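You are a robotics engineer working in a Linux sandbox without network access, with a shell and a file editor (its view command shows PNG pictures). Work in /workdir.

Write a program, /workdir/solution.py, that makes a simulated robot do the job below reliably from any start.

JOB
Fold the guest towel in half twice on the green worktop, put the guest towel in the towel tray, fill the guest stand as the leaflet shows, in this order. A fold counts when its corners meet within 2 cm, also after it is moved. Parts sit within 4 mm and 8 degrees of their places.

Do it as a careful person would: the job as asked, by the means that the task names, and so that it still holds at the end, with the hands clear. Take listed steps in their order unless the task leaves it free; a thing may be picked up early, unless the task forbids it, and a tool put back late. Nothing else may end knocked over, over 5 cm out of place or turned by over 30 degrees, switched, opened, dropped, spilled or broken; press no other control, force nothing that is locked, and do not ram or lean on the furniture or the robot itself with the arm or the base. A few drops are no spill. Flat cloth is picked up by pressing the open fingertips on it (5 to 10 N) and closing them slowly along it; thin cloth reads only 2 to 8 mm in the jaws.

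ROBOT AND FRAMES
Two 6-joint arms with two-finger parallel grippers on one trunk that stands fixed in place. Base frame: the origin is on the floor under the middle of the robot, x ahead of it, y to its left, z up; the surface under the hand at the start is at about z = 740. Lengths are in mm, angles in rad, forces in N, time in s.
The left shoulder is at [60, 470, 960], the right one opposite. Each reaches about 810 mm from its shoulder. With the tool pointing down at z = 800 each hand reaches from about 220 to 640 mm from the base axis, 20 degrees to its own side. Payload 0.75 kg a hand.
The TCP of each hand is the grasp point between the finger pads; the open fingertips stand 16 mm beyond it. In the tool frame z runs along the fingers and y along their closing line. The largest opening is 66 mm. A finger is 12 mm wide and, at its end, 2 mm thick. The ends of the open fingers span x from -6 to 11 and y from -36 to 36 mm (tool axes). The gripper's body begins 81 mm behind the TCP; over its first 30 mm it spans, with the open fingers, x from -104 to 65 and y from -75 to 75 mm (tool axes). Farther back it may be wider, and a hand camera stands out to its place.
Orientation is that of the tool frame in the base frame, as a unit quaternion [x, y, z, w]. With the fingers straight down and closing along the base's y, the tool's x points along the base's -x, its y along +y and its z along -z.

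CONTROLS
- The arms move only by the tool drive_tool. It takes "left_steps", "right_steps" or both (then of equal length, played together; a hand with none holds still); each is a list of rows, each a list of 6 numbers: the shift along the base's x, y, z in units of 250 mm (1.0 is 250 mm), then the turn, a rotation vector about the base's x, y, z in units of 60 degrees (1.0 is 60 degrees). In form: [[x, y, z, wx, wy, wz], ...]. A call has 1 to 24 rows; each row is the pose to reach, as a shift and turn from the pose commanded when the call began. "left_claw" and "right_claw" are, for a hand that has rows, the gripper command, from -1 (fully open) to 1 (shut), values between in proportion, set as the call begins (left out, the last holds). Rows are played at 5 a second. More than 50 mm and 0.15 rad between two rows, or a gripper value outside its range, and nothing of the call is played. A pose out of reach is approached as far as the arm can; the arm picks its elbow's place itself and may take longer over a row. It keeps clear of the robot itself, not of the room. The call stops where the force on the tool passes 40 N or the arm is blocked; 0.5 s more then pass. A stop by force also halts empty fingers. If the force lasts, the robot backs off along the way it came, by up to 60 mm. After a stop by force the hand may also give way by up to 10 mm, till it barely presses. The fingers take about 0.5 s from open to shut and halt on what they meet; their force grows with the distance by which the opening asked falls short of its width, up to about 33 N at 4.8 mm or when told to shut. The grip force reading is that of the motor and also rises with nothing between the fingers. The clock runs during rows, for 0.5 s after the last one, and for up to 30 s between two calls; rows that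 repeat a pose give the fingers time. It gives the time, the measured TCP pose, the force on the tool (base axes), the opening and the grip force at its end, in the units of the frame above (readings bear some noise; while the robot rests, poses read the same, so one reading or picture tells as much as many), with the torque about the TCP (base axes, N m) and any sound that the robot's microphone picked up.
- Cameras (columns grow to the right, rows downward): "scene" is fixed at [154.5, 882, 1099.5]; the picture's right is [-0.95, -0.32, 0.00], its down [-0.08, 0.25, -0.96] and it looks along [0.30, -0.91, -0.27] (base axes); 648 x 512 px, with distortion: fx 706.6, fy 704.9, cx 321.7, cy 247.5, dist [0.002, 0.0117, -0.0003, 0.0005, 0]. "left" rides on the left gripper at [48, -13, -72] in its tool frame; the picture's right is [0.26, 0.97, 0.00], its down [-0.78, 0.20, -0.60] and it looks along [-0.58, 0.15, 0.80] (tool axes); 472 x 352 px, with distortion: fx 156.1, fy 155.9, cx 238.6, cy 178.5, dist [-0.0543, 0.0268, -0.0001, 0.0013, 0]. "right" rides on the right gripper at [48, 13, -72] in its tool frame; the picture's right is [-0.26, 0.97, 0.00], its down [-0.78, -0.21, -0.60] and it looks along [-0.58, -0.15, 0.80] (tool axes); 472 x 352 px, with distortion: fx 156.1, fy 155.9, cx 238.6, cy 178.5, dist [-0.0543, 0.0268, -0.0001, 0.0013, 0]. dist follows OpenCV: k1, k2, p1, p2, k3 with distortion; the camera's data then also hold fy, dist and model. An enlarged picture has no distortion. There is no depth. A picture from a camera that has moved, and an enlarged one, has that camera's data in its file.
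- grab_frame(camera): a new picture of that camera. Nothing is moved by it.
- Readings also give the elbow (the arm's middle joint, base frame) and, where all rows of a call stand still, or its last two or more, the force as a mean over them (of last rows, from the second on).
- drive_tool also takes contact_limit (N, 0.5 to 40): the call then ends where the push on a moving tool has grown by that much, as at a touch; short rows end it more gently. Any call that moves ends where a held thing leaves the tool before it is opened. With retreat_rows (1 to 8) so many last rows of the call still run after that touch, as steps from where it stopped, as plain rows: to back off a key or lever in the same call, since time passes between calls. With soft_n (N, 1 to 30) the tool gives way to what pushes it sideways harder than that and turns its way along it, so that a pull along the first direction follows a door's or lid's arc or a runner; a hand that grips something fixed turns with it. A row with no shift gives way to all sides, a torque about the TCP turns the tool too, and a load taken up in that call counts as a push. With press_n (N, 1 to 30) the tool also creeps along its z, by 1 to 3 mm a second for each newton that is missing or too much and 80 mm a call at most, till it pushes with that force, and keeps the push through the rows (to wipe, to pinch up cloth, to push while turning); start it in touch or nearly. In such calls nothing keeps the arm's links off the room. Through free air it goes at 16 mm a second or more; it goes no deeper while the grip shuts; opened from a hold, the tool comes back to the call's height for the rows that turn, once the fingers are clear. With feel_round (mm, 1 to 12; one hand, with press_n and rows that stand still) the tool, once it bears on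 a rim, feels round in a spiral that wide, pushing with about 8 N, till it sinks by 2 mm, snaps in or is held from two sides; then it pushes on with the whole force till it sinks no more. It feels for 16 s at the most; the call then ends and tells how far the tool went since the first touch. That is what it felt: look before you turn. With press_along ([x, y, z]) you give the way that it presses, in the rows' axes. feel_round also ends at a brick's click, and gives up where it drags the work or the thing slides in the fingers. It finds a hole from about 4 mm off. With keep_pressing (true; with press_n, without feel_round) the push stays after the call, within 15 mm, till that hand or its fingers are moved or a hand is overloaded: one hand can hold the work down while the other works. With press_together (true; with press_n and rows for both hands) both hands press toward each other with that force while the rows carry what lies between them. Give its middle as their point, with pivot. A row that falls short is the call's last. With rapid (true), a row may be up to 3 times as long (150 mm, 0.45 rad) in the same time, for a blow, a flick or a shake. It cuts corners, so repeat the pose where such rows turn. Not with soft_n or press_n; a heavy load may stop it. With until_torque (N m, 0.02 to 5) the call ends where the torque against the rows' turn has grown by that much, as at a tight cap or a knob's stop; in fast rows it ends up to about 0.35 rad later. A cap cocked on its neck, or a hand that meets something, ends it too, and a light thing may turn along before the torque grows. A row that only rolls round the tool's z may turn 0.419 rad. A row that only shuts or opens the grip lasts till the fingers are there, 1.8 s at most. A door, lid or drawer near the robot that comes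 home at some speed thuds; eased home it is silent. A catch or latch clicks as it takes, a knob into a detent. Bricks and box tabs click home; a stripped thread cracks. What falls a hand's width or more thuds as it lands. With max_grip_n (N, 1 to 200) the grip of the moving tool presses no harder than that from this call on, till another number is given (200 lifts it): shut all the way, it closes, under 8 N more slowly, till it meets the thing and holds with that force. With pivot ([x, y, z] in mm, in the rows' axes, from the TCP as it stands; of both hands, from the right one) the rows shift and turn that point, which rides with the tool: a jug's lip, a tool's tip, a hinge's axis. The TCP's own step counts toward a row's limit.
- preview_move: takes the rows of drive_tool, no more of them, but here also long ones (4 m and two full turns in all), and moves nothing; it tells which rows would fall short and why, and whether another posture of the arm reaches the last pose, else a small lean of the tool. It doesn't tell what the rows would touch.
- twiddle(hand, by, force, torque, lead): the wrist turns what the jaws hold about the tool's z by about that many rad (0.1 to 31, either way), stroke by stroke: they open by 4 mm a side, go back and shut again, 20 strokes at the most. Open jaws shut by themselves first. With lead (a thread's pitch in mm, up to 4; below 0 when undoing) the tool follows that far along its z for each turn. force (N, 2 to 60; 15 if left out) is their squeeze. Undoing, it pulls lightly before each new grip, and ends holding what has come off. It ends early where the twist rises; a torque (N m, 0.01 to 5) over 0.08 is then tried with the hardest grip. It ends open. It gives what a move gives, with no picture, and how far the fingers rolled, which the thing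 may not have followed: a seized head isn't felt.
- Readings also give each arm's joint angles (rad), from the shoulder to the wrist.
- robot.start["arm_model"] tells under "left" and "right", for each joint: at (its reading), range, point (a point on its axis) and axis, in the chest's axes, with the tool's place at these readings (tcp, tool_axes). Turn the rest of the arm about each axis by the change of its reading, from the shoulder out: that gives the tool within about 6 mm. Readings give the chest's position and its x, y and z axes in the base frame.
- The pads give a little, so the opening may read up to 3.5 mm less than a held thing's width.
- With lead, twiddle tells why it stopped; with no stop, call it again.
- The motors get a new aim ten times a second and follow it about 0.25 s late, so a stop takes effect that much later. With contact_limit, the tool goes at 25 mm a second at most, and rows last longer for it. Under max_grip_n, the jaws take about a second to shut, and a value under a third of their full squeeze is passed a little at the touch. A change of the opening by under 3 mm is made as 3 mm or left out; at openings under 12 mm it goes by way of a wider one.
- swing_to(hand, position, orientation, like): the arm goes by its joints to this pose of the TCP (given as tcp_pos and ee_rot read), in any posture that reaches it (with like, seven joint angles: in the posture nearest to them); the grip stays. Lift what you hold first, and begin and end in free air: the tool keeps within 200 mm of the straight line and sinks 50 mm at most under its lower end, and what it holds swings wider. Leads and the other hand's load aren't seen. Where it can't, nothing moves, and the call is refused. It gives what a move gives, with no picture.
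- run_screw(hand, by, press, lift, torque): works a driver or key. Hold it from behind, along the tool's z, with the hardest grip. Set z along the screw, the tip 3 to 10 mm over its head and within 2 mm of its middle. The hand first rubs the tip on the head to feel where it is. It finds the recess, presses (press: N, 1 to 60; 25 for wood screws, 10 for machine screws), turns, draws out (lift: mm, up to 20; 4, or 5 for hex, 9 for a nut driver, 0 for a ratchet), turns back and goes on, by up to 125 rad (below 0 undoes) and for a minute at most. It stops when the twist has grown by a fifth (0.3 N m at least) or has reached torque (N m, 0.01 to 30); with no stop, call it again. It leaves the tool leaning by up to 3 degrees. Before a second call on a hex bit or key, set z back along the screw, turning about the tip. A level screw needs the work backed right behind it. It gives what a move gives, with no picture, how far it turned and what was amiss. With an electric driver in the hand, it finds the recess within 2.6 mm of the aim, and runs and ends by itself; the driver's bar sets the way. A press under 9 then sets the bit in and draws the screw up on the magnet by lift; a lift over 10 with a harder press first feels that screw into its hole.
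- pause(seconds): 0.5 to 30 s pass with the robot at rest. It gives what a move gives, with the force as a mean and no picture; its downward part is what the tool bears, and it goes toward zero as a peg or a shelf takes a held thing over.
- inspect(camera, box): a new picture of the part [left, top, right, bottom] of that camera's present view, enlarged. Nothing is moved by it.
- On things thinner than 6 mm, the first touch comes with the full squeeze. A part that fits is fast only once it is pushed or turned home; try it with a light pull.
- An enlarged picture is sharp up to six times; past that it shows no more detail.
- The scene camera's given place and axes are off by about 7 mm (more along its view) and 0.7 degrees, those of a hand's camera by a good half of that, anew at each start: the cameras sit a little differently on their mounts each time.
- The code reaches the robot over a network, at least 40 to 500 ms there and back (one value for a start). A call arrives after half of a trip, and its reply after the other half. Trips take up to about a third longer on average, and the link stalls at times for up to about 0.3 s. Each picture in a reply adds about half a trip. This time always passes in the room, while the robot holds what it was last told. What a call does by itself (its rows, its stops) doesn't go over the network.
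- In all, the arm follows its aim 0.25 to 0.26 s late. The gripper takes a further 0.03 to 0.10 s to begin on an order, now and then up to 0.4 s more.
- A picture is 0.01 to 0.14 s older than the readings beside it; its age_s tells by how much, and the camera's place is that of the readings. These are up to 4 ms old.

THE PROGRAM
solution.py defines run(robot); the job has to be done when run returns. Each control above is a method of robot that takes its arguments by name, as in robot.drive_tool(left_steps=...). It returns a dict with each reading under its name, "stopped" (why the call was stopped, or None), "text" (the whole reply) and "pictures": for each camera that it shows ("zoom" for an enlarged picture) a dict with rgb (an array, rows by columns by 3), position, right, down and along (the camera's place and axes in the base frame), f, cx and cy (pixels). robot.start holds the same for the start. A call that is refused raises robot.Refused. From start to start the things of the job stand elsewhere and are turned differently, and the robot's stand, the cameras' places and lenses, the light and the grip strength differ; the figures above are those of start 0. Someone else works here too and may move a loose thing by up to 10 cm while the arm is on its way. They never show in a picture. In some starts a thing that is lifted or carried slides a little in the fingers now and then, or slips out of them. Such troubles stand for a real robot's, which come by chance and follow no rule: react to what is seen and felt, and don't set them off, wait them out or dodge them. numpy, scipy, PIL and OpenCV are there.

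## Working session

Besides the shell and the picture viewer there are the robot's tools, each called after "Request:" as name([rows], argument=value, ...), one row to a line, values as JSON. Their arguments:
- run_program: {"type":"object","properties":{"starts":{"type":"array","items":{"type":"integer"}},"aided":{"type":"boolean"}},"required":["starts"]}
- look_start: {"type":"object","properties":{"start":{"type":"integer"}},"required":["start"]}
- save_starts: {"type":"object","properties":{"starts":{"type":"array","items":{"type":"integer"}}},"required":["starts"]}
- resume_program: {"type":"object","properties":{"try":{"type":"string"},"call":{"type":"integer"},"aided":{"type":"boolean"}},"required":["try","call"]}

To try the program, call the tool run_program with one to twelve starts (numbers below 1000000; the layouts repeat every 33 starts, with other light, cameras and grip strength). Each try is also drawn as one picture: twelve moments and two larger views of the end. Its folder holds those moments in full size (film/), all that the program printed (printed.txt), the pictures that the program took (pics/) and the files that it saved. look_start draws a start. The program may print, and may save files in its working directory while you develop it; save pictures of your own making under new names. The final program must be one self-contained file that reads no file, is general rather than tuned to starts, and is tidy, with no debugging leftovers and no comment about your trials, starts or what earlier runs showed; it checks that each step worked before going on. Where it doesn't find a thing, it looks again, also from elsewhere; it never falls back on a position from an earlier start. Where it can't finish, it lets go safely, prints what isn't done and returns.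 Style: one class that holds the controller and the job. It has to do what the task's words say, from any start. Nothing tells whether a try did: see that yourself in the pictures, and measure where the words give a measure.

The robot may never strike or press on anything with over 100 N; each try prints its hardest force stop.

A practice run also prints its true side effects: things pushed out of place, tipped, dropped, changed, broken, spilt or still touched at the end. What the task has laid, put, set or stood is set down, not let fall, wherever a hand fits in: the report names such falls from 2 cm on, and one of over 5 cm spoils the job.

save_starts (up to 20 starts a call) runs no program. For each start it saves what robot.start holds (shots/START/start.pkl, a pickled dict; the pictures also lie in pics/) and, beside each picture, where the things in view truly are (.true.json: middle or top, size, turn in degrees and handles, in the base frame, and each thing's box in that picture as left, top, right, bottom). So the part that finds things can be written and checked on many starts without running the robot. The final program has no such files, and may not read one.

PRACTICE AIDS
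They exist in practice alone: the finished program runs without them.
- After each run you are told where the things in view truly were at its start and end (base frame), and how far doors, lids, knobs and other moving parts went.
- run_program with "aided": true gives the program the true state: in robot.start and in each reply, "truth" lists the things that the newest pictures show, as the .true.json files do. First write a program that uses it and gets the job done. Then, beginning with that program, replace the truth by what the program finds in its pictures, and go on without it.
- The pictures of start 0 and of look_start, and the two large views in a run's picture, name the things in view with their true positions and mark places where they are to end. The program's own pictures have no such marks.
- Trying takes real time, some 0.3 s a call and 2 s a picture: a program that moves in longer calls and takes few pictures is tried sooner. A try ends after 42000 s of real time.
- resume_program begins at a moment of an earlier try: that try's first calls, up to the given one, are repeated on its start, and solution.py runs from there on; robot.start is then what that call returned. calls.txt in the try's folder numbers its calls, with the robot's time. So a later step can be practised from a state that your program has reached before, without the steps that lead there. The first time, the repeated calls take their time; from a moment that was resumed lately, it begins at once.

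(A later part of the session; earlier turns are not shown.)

```bash
cd /workdir; mkdir -p dev view; cat > dev/mont.py <<'E'
import pickle, numpy as np, cv2, sys
def load(s): return pickle.load(open(f'/workdir/shots/{s}/start.pkl','rb'))
if __name__=='__main__':
  for k in range(0,33,6):
    ims=[]
    for s in range(k,k+6):
        if s>32: ims.append(np.zeros((512,648,3),np.uint8)); continue
        im=load(s)['pictures']['scene']['rgb'].copy()
        cv2.putText(im,str(s),(10,30),0,1,(255,255,0),2)
        ims.append(im)
    m=np.vstack([np.hstack(ims[:3]),np.hstack(ims[3:])])
    cv2.imwrite(f'view/scene_{k}.png',m[...,::-1])
E
python3 dev/mont.py
python3 - <<'E'
import json
for s in range(33):
    T={}
    for c in ['scene','left','right']:
        for t in json.load(open(f'/workdir/shots/{s}/pics/000_{c}.true.json'))['things']:
            T[t['name']]=t
    print('---',s)
    for n,t in T.items():
        if n=='guest towel': print('  ',n,t['centre'],t.get('own_corners'),t.get('lies_open'),t['top_z'])
        elif n in('green worktop','towel tray','guest stand','leaflet'): print('  ',n,t.get('centre',t.get('top')),t['size'],t['yaw'])
    print('    ',[(n,t['centre'][:2],t['size']) for n,t in T.items() if n not in ('guest towel','green worktop','towel tray','guest stand','leaflet')])
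E
```

```text
--- 0
   guest towel [406.0, -287.0, 763.0] [[317.0, -277.0, 743.0], [398.0, -348.0, 743.0], [534.0, -352.0, 743.0], [334.0, -262.0, 794.0]] 0.23 800.0
   green worktop [523.0, -185.0, 740.0] [1320.0, 730.0] -95.0
   towel tray [449.0, -515.0, 744.0] [202.0, 262.0] -78.0
   guest stand [492.0, 164.0, 751.0] [208.0, 126.0, 22.0] -95.0
   leaflet [707.0, 96.0, 873.0] [420.0, 193.0, 265.0] -103.0
     [('cotton pot', [439.0, 362.0], [42.0, 42.0, 42.0]), ('guest tumbler', [310.0, 209.0], [51.0, 51.0, 72.0]), ('wrapped guest soap', [461.0, 6.0], [32.0, 52.0, 28.0]), ('blue miniature', [390.0, 217.0], [26.0, 26.0, 75.0]), ('yellow miniature', [547.0, 297.0], [26.0, 26.0, 75.0]), ('red miniature', [405.0, -116.0], [26.0, 26.0, 75.0]), ('purple miniature', [345.0, -40.0], [26.0, 26.0, 75.0]), ('pot lid', [336.0, 31.0], [49.0, 49.0, 14.0]), ('tumbler cover', [291.0, -111.0], [58.0, 58.0, 14.0])]
--- 1
   guest towel [458.0, -266.0, 763.0] [[376.0, -271.0, 743.0], [463.0, -329.0, 743.0], [599.0, -313.0, 743.0], [380.0, -273.0, 797.0]] 0.24 799.0
   green worktop [602.0, -197.0, 740.0] [1320.0, 730.0] -90.0
   towel tray [534.0, -540.0, 752.0] [210.0, 270.0, 25.0] -91.0
   guest stand [541.0, 148.0, 751.0] [208.0, 126.0, 22.0] -90.0
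     [('cotton pot', [291.0, 298.0], [42.0, 42.0, 42.0]), ('guest tumbler', [308.0, -33.0], [51.0, 51.0, 72.0]), ('wrapped guest soap', [560.0, -25.0], [32.0, 52.0, 28.0]), ('blue miniature', [360.0, 141.0], [26.0, 26.0, 75.0]), ('yellow miniature', [426.0, 76.0], [26.0, 26.0, 75.0]), ('red miniature', [284.0, 108.0], [26.0, 26.0, 75.0]), ('purple miniature', [480.0, 13.0], [26.0, 26.0, 75.0]), ('pot lid', [418.0, 236.0], [49.0, 49.0, 14.0]), ('tumbler cover', [405.0, -82.0], [58.0, 58.0, 14.0])]
--- 2
   guest towel [461.0, -57.0, 763.0] [[373.0, -38.0, 743.0], [450.0, -124.0, 743.0], [573.0, -151.0, 743.0], [384.0, -25.0, 770.0]] 0.24 799.0
   green worktop [620.0, -25.0, 740.0] [1320.0, 730.0] -95.0
   guest stand [586.0, 324.0, 751.0] [208.0, 126.0, 22.0] -95.0
     [('cotton pot', [507.0, 516.0], [42.0, 42.0, 42.0]), ('guest tumbler', [439.0, 387.0], [51.0, 51.0, 72.0]), ('wrapped guest soap', [489.0, 176.0], [32.0, 52.0, 28.0]), ('blue miniature', [361.0, 386.0], [26.0, 26.0, 75.0]), ('yellow miniature', [453.0, 458.0], [26.0, 26.0, 75.0]), ('red miniature', [432.0, 164.0], [26.0, 26.0, 75.0]), ('purple miniature', [371.0, 38.0], [26.0, 26.0, 75.0]), ('pot lid', [351.0, 284.0], [49.0, 49.0, 14.0]), ('tumbler cover', [325.0, 139.0], [58.0, 58.0, 14.0])]
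--- 3
   guest towel [350.0, -191.0, 764.0] [[278.0, -198.0, 743.0], [363.0, -255.0, 743.0], [498.0, -218.0, 743.0], [274.0, -187.0, 797.0]] 0.23 802.0
   green worktop [558.0, -110.0, 740.0] [1320.0, 730.0] -88.0
   guest stand [485.0, 232.0, 751.0] [208.0, 126.0, 22.0] -88.0
     [('cotton pot', [273.0, 176.0], [42.0, 42.0, 42.0]), ('guest tumbler', [331.0, 344.0], [51.0, 51.0, 72.0]), ('wrapped guest soap', [564.0, -67.0], [32.0, 52.0, 28.0]), ('blue miniature', [498.0, 38.0], [26.0, 26.0, 75.0]), ('yellow miniature', [381.0, 426.0], [26.0, 26.0, 75.0]), ('red miniature', [387.0, 219.0], [26.0, 26.0, 75.0]), ('purple miniature', [293.0, 43.0], [26.0, 26.0, 75.0]), ('pot lid', [272.0, -59.0], [49.0, 49.0, 14.0]), ('tumbler cover', [476.0, -47.0], [58.0, 58.0, 14.0])]
--- 4
   guest towel [474.0, -171.0, 764.0] [[396.0, -208.0, 743.0], [502.0, -227.0, 743.0], [617.0, -169.0, 743.0], [404.0, -200.0, 793.0]] 0.23 798.0
   green worktop [607.0, -73.0, 740.0] [1320.0, 730.0] -90.0
   towel tray [499.0, -496.0, 752.0] [210.0, 270.0, 25.0] -59.0
   guest stand [545.0, 272.0, 751.0] [208.0, 126.0, 22.0] -90.0
     [('cotton pot', [292.0, 43.0], [42.0, 42.0, 42.0]), ('guest tumbler', [488.0, 435.0], [51.0, 51.0, 72.0]), ('wrapped guest soap', [406.0, 27.0], [32.0, 52.0, 28.0]), ('blue miniature', [322.0, 257.0], [26.0, 26.0, 75.0]), ('yellow miniature', [310.0, 111.0], [26.0, 26.0, 75.0]), ('red miniature', [548.0, 43.0], [26.0, 26.0, 75.0]), ('purple miniature', [450.0, 335.0], [26.0, 26.0, 75.0]), ('pot lid', [419.0, 261.0], [49.0, 49.0, 14.0]), ('tumbler cover', [404.0, 144.0], [58.0, 58.0, 14.0])]
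--- 5
   guest towel [458.0, -178.0, 764.0] [[368.0, -191.0, 743.0], [467.0, -240.0, 743.0], [602.0, -215.0, 743.0], [380.0, -167.0, 794.0]] 0.23 800.0
   green worktop [555.0, -94.0, 740.0] [1320.0, 730.0] -84.0
   towel tray [523.0, -459.0, 744.0] [202.0, 262.0] -55.0
   guest stand [458.0, 242.0, 751.0] [208.0, 126.0, 22.0] -84.0
   leaflet [696.0, 179.0, 873.0] [420.0, 193.0, 265.0] -85.0
     [('cotton pot', [398.0, 41.0], [42.0, 42.0, 42.0]), ('guest tumbler', [277.0, 421.0], [51.0, 51.0, 72.0]), ('wrapped guest soap', [533.0, -17.0], [32.0, 52.0, 28.0]), ('blue miniature', [342.0, -67.0], [26.0, 26.0, 75.0]), ('yellow miniature', [371.0, 402.0], [26.0, 26.0, 75.0]), ('red miniature', [515.0, 85.0], [26.0, 26.0, 75.0]), ('purple miniature', [319.0, 307.0], [26.0, 26.0, 75.0]), ('pot lid', [273.0, 217.0], [49.0, 49.0, 14.0]), ('tumbler cover', [245.0, -91.0], [58.0, 58.0, 14.0])]
--- 6
   guest towel [386.0, -187.0, 763.0] [[305.0, -191.0, 743.0], [393.0, -249.0, 743.0], [506.0, -259.0, 743.0], [315.0, -165.0, 785.0]] 0.24 801.0
   green worktop [534.0, -122.0, 740.0] [1320.0, 730.0] -95.0
   towel tray [383.0, -409.0, 744.0] [202.0, 262.0] -82.0
   guest stand [506.0, 227.0, 751.0] [208.0, 126.0, 22.0] -95.0
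     [('cotton pot', [502.0, 40.0], [42.0, 42.0, 42.0]), ('guest tumbler', [389.0, 309.0], [51.0, 51.0, 72.0]), ('wrapped guest soap', [476.0, -42.0], [32.0, 52.0, 28.0]), ('blue miniature', [307.0, 241.0], [26.0, 26.0, 75.0]), ('yellow miniature', [428.0, 447.0], [26.0, 26.0, 75.0]), ('red miniature', [589.0, 52.0], [26.0, 26.0, 75.0]), ('purple miniature', [383.0, 382.0], [26.0, 26.0, 75.0]), ('pot lid', [350.0, 21.0], [49.0, 49.0, 14.0]), ('tumbler cover', [297.0, 144.0], [58.0, 58.0, 14.0])]
--- 7
   guest towel [533.0, -177.0, 765.0] [[442.0, -166.0, 743.0], [518.0, -240.0, 743.0], [657.0, -255.0, 743.0], [459.0, -150.0, 796.0]] 0.23 801.0
   towel tray [421.0, -571.0, 744.0] [202.0, 262.0] -116.0
   guest stand [610.0, 187.0, 751.0] [208.0, 126.0, 22.0] -94.0
     [('cotton pot', [499.0, 203.0], [42.0, 42.0, 42.0]), ('guest tumbler', [390.0, 152.0], [51.0, 51.0, 72.0]), ('wrapped guest soap', [563.0, -65.0], [32.0, 52.0, 28.0]), ('blue miniature', [556.0, -5.0], [26.0, 26.0, 75.0]), ('yellow miniature', [560.0, 393.0], [26.0, 26.0, 75.0]), ('red miniature', [367.0, -85.0], [26.0, 26.0, 75.0]), ('purple miniature', [490.0, 86.0], [26.0, 26.0, 75.0]), ('pot lid', [392.0, 340.0], [49.0, 49.0, 14.0]), ('tumbler cover', [452.0, -21.0], [58.0, 58.0, 14.0])]
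--- 8
   guest towel [443.0, -131.0, 764.0] [[339.0, -139.0, 743.0], [441.0, -192.0, 743.0], [568.0, -202.0, 743.0], [374.0, -122.0, 797.0]] 0.22 799.0
   green worktop [598.0, -60.0, 740.0] [1320.0, 730.0] -87.0
   towel tray [579.0, -452.0, 744.0] [202.0, 262.0] -87.0
   guest stand [518.0, 281.0, 751.0] [208.0, 126.0, 22.0] -87.0
     [('cotton pot', [396.0, 297.0], [42.0, 42.0, 42.0]), ('guest tumbler', [388.0, 490.0], [51.0, 51.0, 72.0]), ('wrapped guest soap', [467.0, 122.0], [32.0, 52.0, 28.0]), ('blue miniature', [520.0, 450.0], [26.0, 26.0, 75.0]), ('yellow miniature', [305.0, 82.0], [26.0, 26.0, 75.0]), ('red miniature', [559.0, 45.0], [26.0, 26.0, 75.0]), ('purple miniature', [277.0, 353.0], [26.0, 26.0, 75.0]), ('pot lid', [334.0, 4.0], [49.0, 49.0, 14.0]), ('tumbler cover', [431.0, 27.0], [58.0, 58.0, 14.0])]
--- 9
   guest towel [425.0, -11.0, 763.0] [[348.0, -53.0, 743.0], [455.0, -65.0, 743.0], [570.0, 9.0, 743.0], [355.0, -37.0, 795.0]] 0.23 801.0
   green worktop [599.0, 62.0, 740.0] [1320.0, 730.0] -85.0
   guest stand [510.0, 401.0, 751.0] [208.0, 126.0, 22.0] -85.0
   leaflet [727.0, 257.0, 873.0] [420.0, 193.0, 265.0] -84.0
   towel tray [599.0, -330.0, 752.0] [210.0, 270.0, 25.0] -94.0
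     [('cotton pot', [483.0, 235.0], [42.0, 42.0, 42.0]), ('guest tumbler', [287.0, 378.0], [51.0, 51.0, 72.0]), ('wrapped guest soap', [588.0, 115.0], [32.0, 52.0, 28.0]), ('blue miniature', [361.0, 644.0], [26.0, 26.0, 75.0]), ('yellow miniature', [417.0, 362.0], [26.0, 26.0, 75.0]), ('red miniature', [298.0, 447.0], [26.0, 26.0, 75.0]), ('purple miniature', [384.0, 115.0], [26.0, 26.0, 75.0]), ('pot lid', [387.0, 234.0], [49.0, 49.0, 14.0]), ('tumbler cover', [290.0, 261.0], [58.0, 58.0, 14.0])]
--- 10
   guest towel [476.0, -231.0, 763.0] [[387.0, -217.0, 743.0], [466.0, -293.0, 743.0], [593.0, -313.0, 743.0], [403.0, -239.0, 799.0]] 0.23 812.0
   green worktop [648.0, -191.0, 740.0] [1320.0, 730.0] -94.0
   towel tray [558.0, -526.0, 744.0] [202.0, 262.0] -120.0
   guest stand [613.0, 158.0, 751.0] [208.0, 126.0, 22.0] -94.0
     [('cotton pot', [376.0, 237.0], [42.0, 42.0, 42.0]), ('guest tumbler', [479.0, 166.0], [51.0, 51.0, 72.0]), ('wrapped guest soap', [558.0, -121.0], [32.0, 52.0, 28.0]), ('blue miniature', [358.0, 120.0], [26.0, 26.0, 75.0]), ('yellow miniature', [570.0, -18.0], [26.0, 26.0, 75.0]), ('red miniature', [411.0, 66.0], [26.0, 26.0, 75.0]), ('purple miniature', [358.0, 66.0], [26.0, 26.0, 75.0]), ('pot lid', [624.0, 338.0], [49.0, 49.0, 14.0]), ('tumbler cover', [450.0, -87.0], [58.0, 58.0, 14.0])]
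--- 11
   guest towel [455.0, -232.0, 763.0] [[379.0, -270.0, 743.0], [483.0, -289.0, 743.0], [603.0, -215.0, 743.0], [380.0, -254.0, 790.0]] 0.23 800.0
   green worktop [581.0, -127.0, 740.0] [1320.0, 730.0] -86.0
   towel tray [491.0, -546.0, 752.0] [210.0, 270.0, 25.0] -70.0
   guest stand [496.0, 212.0, 751.0] [208.0, 126.0, 22.0] -86.0
     [('cotton pot', [451.0, 58.0], [42.0, 42.0, 42.0]), ('guest tumbler', [285.0, 246.0], [51.0, 51.0, 72.0]), ('wrapped guest soap', [535.0, -4.0], [32.0, 52.0, 28.0]), ('blue miniature', [374.0, 165.0], [26.0, 26.0, 75.0]), ('yellow miniature', [301.0, 129.0], [26.0, 26.0, 75.0]), ('red miniature', [329.0, 373.0], [26.0, 26.0, 75.0]), ('purple miniature', [585.0, 258.0], [26.0, 26.0, 75.0]), ('pot lid', [312.0, -13.0], [49.0, 49.0, 14.0]), ('tumbler cover', [436.0, -48.0], [58.0, 58.0, 14.0])]
--- 12
   guest towel [522.0, -143.0, 764.0] [[445.0, -191.0, 743.0], [547.0, -199.0, 743.0], [674.0, -144.0, 743.0], [441.0, -168.0, 782.0]] 0.23 801.0
   green worktop [618.0, -61.0, 740.0] [1320.0, 730.0] -86.0
   towel tray [570.0, -503.0, 744.0] [202.0, 262.0] -91.0
   guest stand [534.0, 279.0, 751.0] [208.0, 126.0, 22.0] -86.0
     [('cotton pot', [407.0, 178.0], [42.0, 42.0, 42.0]), ('guest tumbler', [348.0, 439.0], [51.0, 51.0, 72.0]), ('wrapped guest soap', [516.0, -10.0], [32.0, 52.0, 28.0]), ('blue miniature', [521.0, 139.0], [26.0, 26.0, 75.0]), ('yellow miniature', [358.0, 352.0], [26.0, 26.0, 75.0]), ('red miniature', [517.0, 62.0], [26.0, 26.0, 75.0]), ('purple miniature', [313.0, 272.0], [26.0, 26.0, 75.0]), ('pot lid', [357.0, 53.0], [49.0, 49.0, 14.0]), ('tumbler cover', [399.0, 272.0], [58.0, 58.0, 14.0])]
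--- 13
   guest towel [526.0, -65.0, 764.0] [[439.0, -71.0, 743.0], [530.0, -128.0, 743.0], [669.0, -106.0, 743.0], [451.0, -52.0, 793.0]] 0.22 799.0
   green worktop [635.0, -13.0, 740.0] [1320.0, 730.0] -84.0
   towel tray [533.0, -426.0, 744.0] [202.0, 262.0] -75.0
   guest stand [540.0, 325.0, 751.0] [208.0, 126.0, 22.0] -84.0
   leaflet [816.0, 192.0, 873.0] [420.0, 193.0, 265.0] -93.0
     [('cotton pot', [420.0, 552.0], [42.0, 42.0, 42.0]), ('guest tumbler', [337.0, 380.0], [51.0, 51.0, 72.0]), ('wrapped guest soap', [498.0, 28.0], [32.0, 52.0, 28.0]), ('blue miniature', [501.0, 521.0], [26.0, 26.0, 75.0]), ('yellow miniature', [560.0, 64.0], [26.0, 26.0, 75.0]), ('red miniature', [433.0, 347.0], [26.0, 26.0, 75.0]), ('purple miniature', [347.0, 543.0], [26.0, 26.0, 75.0]), ('pot lid', [400.0, 184.0], [49.0, 49.0, 14.0]), ('tumbler cover', [352.0, 18.0], [58.0, 58.0, 14.0])]
--- 14
   guest towel [505.0, -153.0, 764.0] [[419.0, -134.0, 743.0], [492.0, -215.0, 743.0], [624.0, -237.0, 743.0], [432.0, -121.0, 789.0]] 0.23 800.0
   green worktop [624.0, -47.0, 740.0] [1320.0, 730.0] -94.0
   towel tray [473.0, -384.0, 752.0] [210.0, 270.0, 25.0] -85.0
   guest stand [587.0, 301.0, 751.0] [208.0, 126.0, 22.0] -94.0
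     [('cotton pot', [448.0, 397.0], [42.0, 42.0, 42.0]), ('guest tumbler', [327.0, 248.0], [51.0, 51.0, 72.0]), ('wrapped guest soap', [587.0, 59.0], [32.0, 52.0, 28.0]), ('blue miniature', [494.0, 144.0], [26.0, 26.0, 75.0]), ('yellow miniature', [327.0, 153.0], [26.0, 26.0, 75.0]), ('red miniature', [327.0, 425.0], [26.0, 26.0, 75.0]), ('purple miniature', [408.0, 302.0], [26.0, 26.0, 75.0]), ('pot lid', [420.0, 128.0], [49.0, 49.0, 14.0]), ('tumbler cover', [427.0, 223.0], [58.0, 58.0, 14.0])]
--- 15
   guest towel [465.0, -126.0, 761.0] [[384.0, -141.0, 743.0], [479.0, -195.0, 744.0], [592.0, -187.0, 743.0], [387.0, -112.0, 786.0]] 0.26 794.0
   green worktop [552.0, -39.0, 740.0] [1320.0, 730.0] -87.0
   towel tray [513.0, -457.0, 744.0] [202.0, 262.0] -116.0
   guest stand [473.0, 302.0, 751.0] [208.0, 126.0, 22.0] -87.0
   leaflet [713.0, 290.0, 873.0] [420.0, 193.0, 265.0] -72.0
     [('cotton pot', [281.0, 520.0], [42.0, 42.0, 42.0]), ('guest tumbler', [374.0, 479.0], [51.0, 51.0, 72.0]), ('wrapped guest soap', [444.0, 63.0], [32.0, 52.0, 28.0]), ('blue miniature', [261.0, 110.0], [26.0, 26.0, 75.0]), ('yellow miniature', [496.0, 485.0], [26.0, 26.0, 75.0]), ('red miniature', [283.0, 169.0], [26.0, 26.0, 75.0]), ('purple miniature', [272.0, 342.0], [26.0, 26.0, 75.0]), ('pot lid', [271.0, 249.0], [49.0, 49.0, 14.0]), ('tumbler cover', [338.0, 51.0], [58.0, 58.0, 14.0])]
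--- 16
   guest towel [438.0, -134.0, 763.0] [[367.0, -145.0, 743.0], [453.0, -197.0, 743.0], [588.0, -155.0, 743.0], [362.0, -130.0, 798.0]] 0.24 800.0
   green worktop [596.0, -40.0, 740.0] [1320.0, 730.0] -85.0
   towel tray [528.0, -316.0, 744.0] [202.0, 262.0] -61.0
   guest stand [506.0, 299.0, 751.0] [208.0, 126.0, 22.0] -85.0
     [('cotton pot', [272.0, 243.0], [42.0, 42.0, 42.0]), ('guest tumbler', [397.0, 102.0], [51.0, 51.0, 72.0]), ('wrapped guest soap', [470.0, 88.0], [32.0, 52.0, 28.0]), ('blue miniature', [424.0, 459.0], [26.0, 26.0, 75.0]), ('yellow miniature', [419.0, 510.0], [26.0, 26.0, 75.0]), ('red miniature', [356.0, 329.0], [26.0, 26.0, 75.0]), ('purple miniature', [587.0, 69.0], [26.0, 26.0, 75.0]), ('pot lid', [381.0, 173.0], [49.0, 49.0, 14.0]), ('tumbler cover', [326.0, -32.0], [58.0, 58.0, 14.0])]
--- 17
   guest towel [473.0, -161.0, 763.0] [[386.0, -155.0, 743.0], [470.0, -223.0, 743.0], [599.0, -227.0, 743.0], [398.0, -152.0, 798.0]] 0.23 801.0
   green worktop [611.0, -89.0, 740.0] [1320.0, 730.0] -91.0
   towel tray [478.0, -468.0, 744.0] [202.0, 262.0] -110.0
   guest stand [556.0, 257.0, 751.0] [208.0, 126.0, 22.0] -91.0
     [('cotton pot', [317.0, 242.0], [42.0, 42.0, 42.0]), ('guest tumbler', [326.0, 418.0], [51.0, 51.0, 72.0]), ('wrapped guest soap', [597.0, 68.0], [32.0, 52.0, 28.0]), ('blue miniature', [412.0, -27.0], [26.0, 26.0, 75.0]), ('yellow miniature', [423.0, 170.0], [26.0, 26.0, 75.0]), ('red miniature', [419.0, 423.0], [26.0, 26.0, 75.0]), ('purple miniature', [510.0, 101.0], [26.0, 26.0, 75.0]), ('pot lid', [440.0, 336.0], [49.0, 49.0, 14.0]), ('tumbler cover', [350.0, 52.0], [58.0, 58.0, 14.0])]
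--- 18
   guest towel [505.0, -383.0, 763.0] [[414.0, -363.0, 743.0], [517.0, -442.0, 762.0], [642.0, -469.0, 756.0], [414.0, -387.0, 763.0]] 0.25 802.0
   green worktop [597.0, -287.0, 740.0] [1320.0, 730.0] -91.0
   towel tray [435.0, -548.0, 752.0] [210.0, 270.0, 25.0] -91.0
   guest stand [540.0, 59.0, 751.0] [208.0, 126.0, 22.0] -91.0
     [('cotton pot', [407.0, -106.0], [42.0, 42.0, 42.0]), ('guest tumbler', [384.0, 33.0], [51.0, 51.0, 72.0]), ('wrapped guest soap', [584.0, -112.0], [32.0, 52.0, 28.0]), ('blue miniature', [523.0, 246.0], [26.0, 26.0, 75.0]), ('yellow miniature', [285.0, 278.0], [26.0, 26.0, 75.0]), ('red miniature', [332.0, -107.0], [26.0, 26.0, 75.0]), ('purple miniature', [395.0, -38.0], [26.0, 26.0, 75.0]), ('pot lid', [592.0, -274.0], [49.0, 49.0, 14.0]), ('tumbler cover', [329.0, -253.0], [58.0, 58.0, 14.0])]
--- 19
   guest towel [454.0, -265.0, 764.0] [[374.0, -274.0, 743.0], [462.0, -324.0, 743.0], [597.0, -309.0, 743.0], [380.0, -255.0, 794.0]] 0.22 797.0
   green worktop [582.0, -181.0, 740.0] [1320.0, 730.0] -91.0
   towel tray [430.0, -609.0, 744.0] [202.0, 262.0] -65.0
   guest stand [527.0, 165.0, 751.0] [208.0, 126.0, 22.0] -91.0
   leaflet [724.0, 5.0, 873.0] [420.0, 193.0, 265.0] -85.0
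     [('cotton pot', [328.0, 240.0], [42.0, 42.0, 42.0]), ('guest tumbler', [281.0, -13.0], [51.0, 51.0, 72.0]), ('wrapped guest soap', [405.0, -41.0], [32.0, 52.0, 28.0]), ('blue miniature', [545.0, 343.0], [26.0, 26.0, 75.0]), ('yellow miniature', [432.0, 352.0], [26.0, 26.0, 75.0]), ('red miniature', [466.0, 29.0], [26.0, 26.0, 75.0]), ('purple miniature', [400.0, 225.0], [26.0, 26.0, 75.0]), ('pot lid', [363.0, 147.0], [49.0, 49.0, 14.0]), ('tumbler cover', [509.0, -51.0], [58.0, 58.0, 14.0])]
--- 20
   guest towel [469.0, -204.0, 764.0] [[388.0, -224.0, 743.0], [489.0, -262.0, 743.0], [616.0, -225.0, 743.0], [389.0, -213.0, 785.0]] 0.24 799.0
   green worktop [620.0, -96.0, 740.0] [1320.0, 730.0] -88.0
   towel tray [458.0, -529.0, 744.0] [202.0, 262.0] -60.0
   guest stand [546.0, 247.0, 751.0] [208.0, 126.0, 22.0] -88.0
     [('cotton pot', [438.0, 123.0], [42.0, 42.0, 42.0]), ('guest tumbler', [415.0, 489.0], [51.0, 51.0, 72.0]), ('wrapped guest soap', [497.0, -18.0], [32.0, 52.0, 28.0]), ('blue miniature', [581.0, 95.0], [26.0, 26.0, 75.0]), ('yellow miniature', [301.0, 198.0], [26.0, 26.0, 75.0]), ('red miniature', [587.0, -28.0], [26.0, 26.0, 75.0]), ('purple miniature', [507.0, 394.0], [26.0, 26.0, 75.0]), ('pot lid', [313.0, -21.0], [49.0, 49.0, 14.0]), ('tumbler cover', [395.0, 7.0], [58.0, 58.0, 14.0])]
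--- 21
   guest towel [515.0, -156.0, 763.0] [[428.0, -161.0, 743.0], [521.0, -216.0, 743.0], [655.0, -197.0, 743.0], [439.0, -146.0, 794.0]] 0.23 801.0
   green worktop [636.0, -122.0, 740.0] [1320.0, 730.0] -84.0
   towel tray [535.0, -450.0, 744.0] [202.0, 262.0] -95.0
   guest stand [539.0, 215.0, 751.0] [208.0, 126.0, 22.0] -84.0
     [('cotton pot', [395.0, 297.0], [42.0, 42.0, 42.0]), ('guest tumbler', [475.0, 426.0], [51.0, 51.0, 72.0]), ('wrapped guest soap', [372.0, -82.0], [32.0, 52.0, 28.0]), ('blue miniature', [517.0, 60.0], [26.0, 26.0, 75.0]), ('yellow miniature', [262.0, 292.0], [26.0, 26.0, 75.0]), ('red miniature', [457.0, 32.0], [26.0, 26.0, 75.0]), ('purple miniature', [333.0, 371.0], [26.0, 26.0, 75.0]), ('pot lid', [348.0, 124.0], [49.0, 49.0, 14.0]), ('tumbler cover', [334.0, 5.0], [58.0, 58.0, 14.0])]
--- 22
   guest towel [554.0, -132.0, 763.0] [[465.0, -115.0, 743.0], [542.0, -193.0, 743.0], [678.0, -213.0, 743.0], [486.0, -97.0, 793.0]] 0.23 799.0
   green worktop [624.0, -76.0, 740.0] [1320.0, 730.0] -92.0
   towel tray [551.0, -359.0, 752.0] [210.0, 270.0, 25.0] -106.0
   guest stand [574.0, 271.0, 751.0] [208.0, 126.0, 22.0] -92.0
     [('cotton pot', [370.0, 375.0], [42.0, 42.0, 42.0]), ('guest tumbler', [583.0, 463.0], [51.0, 51.0, 72.0]), ('wrapped guest soap', [379.0, -13.0], [32.0, 52.0, 28.0]), ('blue miniature', [562.0, 58.0], [26.0, 26.0, 75.0]), ('yellow miniature', [436.0, 280.0], [26.0, 26.0, 75.0]), ('red miniature', [442.0, 355.0], [26.0, 26.0, 75.0]), ('purple miniature', [303.0, 103.0], [26.0, 26.0, 75.0]), ('pot lid', [411.0, 156.0], [49.0, 49.0, 14.0]), ('tumbler cover', [312.0, 211.0], [58.0, 58.0, 14.0])]
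--- 23
   guest towel [444.0, -161.0, 764.0] [[362.0, -134.0, 743.0], [428.0, -222.0, 743.0], [550.0, -260.0, 743.0], [375.0, -118.0, 787.0]] 0.23 801.0
   green worktop [583.0, -62.0, 740.0] [1320.0, 730.0] -90.0
   guest stand [525.0, 284.0, 751.0] [208.0, 126.0, 22.0] -90.0
     [('cotton pot', [447.0, 467.0], [42.0, 42.0, 42.0]), ('guest tumbler', [285.0, 275.0], [51.0, 51.0, 72.0]), ('wrapped guest soap', [439.0, 62.0], [32.0, 52.0, 28.0]), ('blue miniature', [481.0, 125.0], [26.0, 26.0, 75.0]), ('yellow miniature', [617.0, 145.0], [26.0, 26.0, 75.0]), ('red miniature', [584.0, 84.0], [26.0, 26.0, 75.0]), ('purple miniature', [347.0, 320.0], [26.0, 26.0, 75.0]), ('pot lid', [357.0, 171.0], [49.0, 49.0, 14.0]), ('tumbler cover', [343.0, 3.0], [58.0, 58.0, 14.0])]
--- 24
   guest towel [485.0, -196.0, 763.0] [[396.0, -185.0, 743.0], [477.0, -260.0, 743.0], [606.0, -278.0, 743.0], [408.0, -168.0, 787.0]] 0.24 801.0
   green worktop [614.0, -71.0, 740.0] [1320.0, 730.0] -89.0
   towel tray [487.0, -430.0, 752.0] [210.0, 270.0, 25.0] -108.0
   guest stand [549.0, 273.0, 751.0] [208.0, 126.0, 22.0] -89.0
     [('cotton pot', [429.0, 185.0], [42.0, 42.0, 42.0]), ('guest tumbler', [313.0, 355.0], [51.0, 51.0, 72.0]), ('wrapped guest soap', [433.0, 299.0], [32.0, 52.0, 28.0]), ('blue miniature', [538.0, 77.0], [26.0, 26.0, 75.0]), ('yellow miniature', [528.0, 11.0], [26.0, 26.0, 75.0]), ('red miniature', [625.0, 33.0], [26.0, 26.0, 75.0]), ('purple miniature', [375.0, -71.0], [26.0, 26.0, 75.0]), ('pot lid', [397.0, 422.0], [49.0, 49.0, 14.0]), ('tumbler cover', [416.0, 25.0], [58.0, 58.0, 14.0])]
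--- 25
   guest towel [480.0, -81.0, 764.0] [[397.0, -101.0, 743.0], [499.0, -141.0, 743.0], [623.0, -107.0, 743.0], [404.0, -84.0, 795.0]] 0.23 800.0
   green worktop [581.0, -11.0, 740.0] [1320.0, 730.0] -87.0
   towel tray [421.0, -457.0, 752.0] [210.0, 270.0, 25.0] -91.0
   guest stand [502.0, 330.0, 751.0] [208.0, 126.0, 22.0] -87.0
   leaflet [749.0, 191.0, 873.0] [420.0, 193.0, 265.0] -101.0
     [('cotton pot', [244.0, 321.0], [42.0, 42.0, 42.0]), ('guest tumbler', [296.0, 563.0], [51.0, 51.0, 72.0]), ('wrapped guest soap', [509.0, 53.0], [32.0, 52.0, 28.0]), ('blue miniature', [507.0, 186.0], [26.0, 26.0, 75.0]), ('yellow miniature', [319.0, 205.0], [26.0, 26.0, 75.0]), ('red miniature', [320.0, 348.0], [26.0, 26.0, 75.0]), ('purple miniature', [373.0, 207.0], [26.0, 26.0, 75.0]), ('pot lid', [456.0, 506.0], [49.0, 49.0, 14.0]), ('tumbler cover', [371.0, 98.0], [58.0, 58.0, 14.0])]
--- 26
   guest towel [439.0, -75.0, 763.0] [[365.0, -78.0, 743.0], [445.0, -143.0, 743.0], [572.0, -131.0, 743.0], [358.0, -71.0, 789.0]] 0.24 799.0
   green worktop [619.0, -27.0, 740.0] [1320.0, 730.0] -90.0
   towel tray [525.0, -449.0, 744.0] [202.0, 262.0] -115.0
   guest stand [559.0, 318.0, 751.0] [208.0, 126.0, 22.0] -90.0
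   leaflet [855.0, 158.0, 873.0] [420.0, 193.0, 265.0] -94.0
     [('cotton pot', [380.0, 329.0], [42.0, 42.0, 42.0]), ('guest tumbler', [321.0, 441.0], [51.0, 51.0, 72.0]), ('wrapped guest soap', [306.0, 125.0], [32.0, 52.0, 28.0]), ('blue miniature', [459.0, 252.0], [26.0, 26.0, 75.0]), ('yellow miniature', [471.0, 111.0], [26.0, 26.0, 75.0]), ('red miniature', [568.0, 473.0], [26.0, 26.0, 75.0]), ('purple miniature', [635.0, 154.0], [26.0, 26.0, 75.0]), ('pot lid', [579.0, 43.0], [49.0, 49.0, 14.0]), ('tumbler cover', [392.0, 126.0], [58.0, 58.0, 14.0])]
--- 27
   guest towel [418.0, -149.0, 764.0] [[341.0, -111.0, 743.0], [392.0, -206.0, 743.0], [522.0, -256.0, 743.0], [354.0, -103.0, 791.0]] 0.23 800.0
   green worktop [578.0, -87.0, 740.0] [1320.0, 730.0] -96.0
   towel tray [472.0, -442.0, 744.0] [202.0, 262.0] -108.0
   guest stand [553.0, 262.0, 751.0] [208.0, 126.0, 22.0] -96.0
     [('cotton pot', [620.0, 466.0], [42.0, 42.0, 42.0]), ('guest tumbler', [345.0, 269.0], [51.0, 51.0, 72.0]), ('wrapped guest soap', [559.0, 4.0], [32.0, 52.0, 28.0]), ('blue miniature', [352.0, 169.0], [26.0, 26.0, 75.0]), ('yellow miniature', [459.0, 312.0], [26.0, 26.0, 75.0]), ('red miniature', [436.0, 197.0], [26.0, 26.0, 75.0]), ('purple miniature', [382.0, 356.0], [26.0, 26.0, 75.0]), ('pot lid', [518.0, 115.0], [49.0, 49.0, 14.0]), ('tumbler cover', [619.0, 89.0], [58.0, 58.0, 14.0])]
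--- 28
   guest towel [523.0, -252.0, 763.0] [[432.0, -242.0, 743.0], [515.0, -315.0, 743.0], [650.0, -328.0, 743.0], [445.0, -224.0, 787.0]] 0.24 799.0
   green worktop [609.0, -174.0, 740.0] [1320.0, 730.0] -90.0
   guest stand [550.0, 171.0, 751.0] [208.0, 126.0, 22.0] -90.0
   towel tray [509.0, -555.0, 752.0] [210.0, 270.0, 25.0] -84.0
     [('cotton pot', [447.0, -22.0], [42.0, 42.0, 42.0]), ('guest tumbler', [433.0, 287.0], [51.0, 51.0, 72.0]), ('wrapped guest soap', [582.0, -99.0], [32.0, 52.0, 28.0]), ('blue miniature', [345.0, 412.0], [26.0, 26.0, 75.0]), ('yellow miniature', [404.0, 207.0], [26.0, 26.0, 75.0]), ('red miniature', [334.0, 133.0], [26.0, 26.0, 75.0]), ('purple miniature', [300.0, 301.0], [26.0, 26.0, 75.0]), ('pot lid', [443.0, 87.0], [49.0, 49.0, 14.0]), ('tumbler cover', [344.0, -130.0], [58.0, 58.0, 14.0])]
--- 29
   guest towel [435.0, -201.0, 761.0] [[358.0, -230.0, 743.0], [459.0, -257.0, 743.0], [567.0, -238.0, 743.0], [358.0, -196.0, 786.0]] 0.24 794.0
   green worktop [600.0, -107.0, 740.0] [1320.0, 730.0] -91.0
   towel tray [535.0, -520.0, 744.0] [202.0, 262.0] -92.0
   guest stand [546.0, 239.0, 751.0] [208.0, 126.0, 22.0] -91.0
     [('cotton pot', [295.0, 392.0], [42.0, 42.0, 42.0]), ('guest tumbler', [384.0, 263.0], [51.0, 51.0, 72.0]), ('wrapped guest soap', [409.0, -27.0], [32.0, 52.0, 28.0]), ('blue miniature', [406.0, 198.0], [26.0, 26.0, 75.0]), ('yellow miniature', [419.0, 119.0], [26.0, 26.0, 75.0]), ('red miniature', [349.0, 188.0], [26.0, 26.0, 75.0]), ('purple miniature', [517.0, -25.0], [26.0, 26.0, 75.0]), ('pot lid', [488.0, 78.0], [49.0, 49.0, 14.0]), ('tumbler cover', [304.0, 95.0], [58.0, 58.0, 14.0])]
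--- 30
   guest towel [491.0, -161.0, 765.0] [[405.0, -172.0, 743.0], [499.0, -225.0, 743.0], [629.0, -200.0, 743.0], [415.0, -169.0, 800.0]] 0.23 801.0
   green worktop [591.0, -87.0, 740.0] [1320.0, 730.0] -83.0
   towel tray [558.0, -392.0, 744.0] [202.0, 262.0] -101.0
   guest stand [490.0, 249.0, 751.0] [208.0, 126.0, 22.0] -83.0
   leaflet [699.0, 232.0, 873.0] [420.0, 193.0, 265.0] -78.0
     [('cotton pot', [327.0, 422.0], [42.0, 42.0, 42.0]), ('guest tumbler', [273.0, 120.0], [51.0, 51.0, 72.0]), ('wrapped guest soap', [469.0, 446.0], [32.0, 52.0, 28.0]), ('blue miniature', [264.0, 344.0], [26.0, 26.0, 75.0]), ('yellow miniature', [312.0, 55.0], [26.0, 26.0, 75.0]), ('red miniature', [548.0, -23.0], [26.0, 26.0, 75.0]), ('purple miniature', [324.0, 188.0], [26.0, 26.0, 75.0]), ('pot lid', [441.0, 59.0], [49.0, 49.0, 14.0]), ('tumbler cover', [324.0, 266.0], [58.0, 58.0, 14.0])]
--- 31
   guest towel [423.0, -21.0, 763.0] [[337.0, 0.0, 743.0], [411.0, -87.0, 743.0], [535.0, -116.0, 743.0], [349.0, 15.0, 778.0]] 0.24 800.0
   green worktop [578.0, -13.0, 740.0] [1320.0, 730.0] -95.0
   towel tray [406.0, -411.0, 744.0] [202.0, 262.0] -126.0
   guest stand [545.0, 336.0, 751.0] [208.0, 126.0, 22.0] -95.0
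   leaflet [724.0, 287.0, 873.0] [420.0, 193.0, 265.0] -97.0
     [('cotton pot', [300.0, 276.0], [42.0, 42.0, 42.0]), ('guest tumbler', [410.0, 150.0], [51.0, 51.0, 72.0]), ('wrapped guest soap', [489.0, 76.0], [32.0, 52.0, 28.0]), ('blue miniature', [279.0, 130.0], [26.0, 26.0, 75.0]), ('yellow miniature', [542.0, 488.0], [26.0, 26.0, 75.0]), ('red miniature', [554.0, 50.0], [26.0, 26.0, 75.0]), ('purple miniature', [376.0, 390.0], [26.0, 26.0, 75.0]), ('pot lid', [417.0, 583.0], [49.0, 49.0, 14.0]), ('tumbler cover', [428.0, 272.0], [58.0, 58.0, 14.0])]
--- 32
   guest towel [529.0, -159.0, 764.0] [[440.0, -163.0, 743.0], [534.0, -222.0, 743.0], [674.0, -202.0, 743.0], [451.0, -142.0, 794.0]] 0.23 801.0
   green worktop [634.0, -107.0, 740.0] [1320.0, 730.0] -89.0
   towel tray [502.0, -429.0, 752.0] [210.0, 270.0, 25.0] -60.0
   guest stand [566.0, 237.0, 751.0] [208.0, 126.0, 22.0] -89.0
     [('cotton pot', [374.0, 180.0], [42.0, 42.0, 42.0]), ('guest tumbler', [450.0, -9.0], [51.0, 51.0, 72.0]), ('wrapped guest soap', [546.0, 31.0], [32.0, 52.0, 28.0]), ('blue miniature', [572.0, -35.0], [26.0, 26.0, 75.0]), ('yellow miniature', [454.0, 87.0], [26.0, 26.0, 75.0]), ('red miniature', [458.0, 253.0], [26.0, 26.0, 75.0]), ('purple miniature', [307.0, 343.0], [26.0, 26.0, 75.0]), ('pot lid', [348.0, -124.0], [49.0, 49.0, 14.0]), ('tumbler cover', [350.0, 16.0], [58.0, 58.0, 14.0])]
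```

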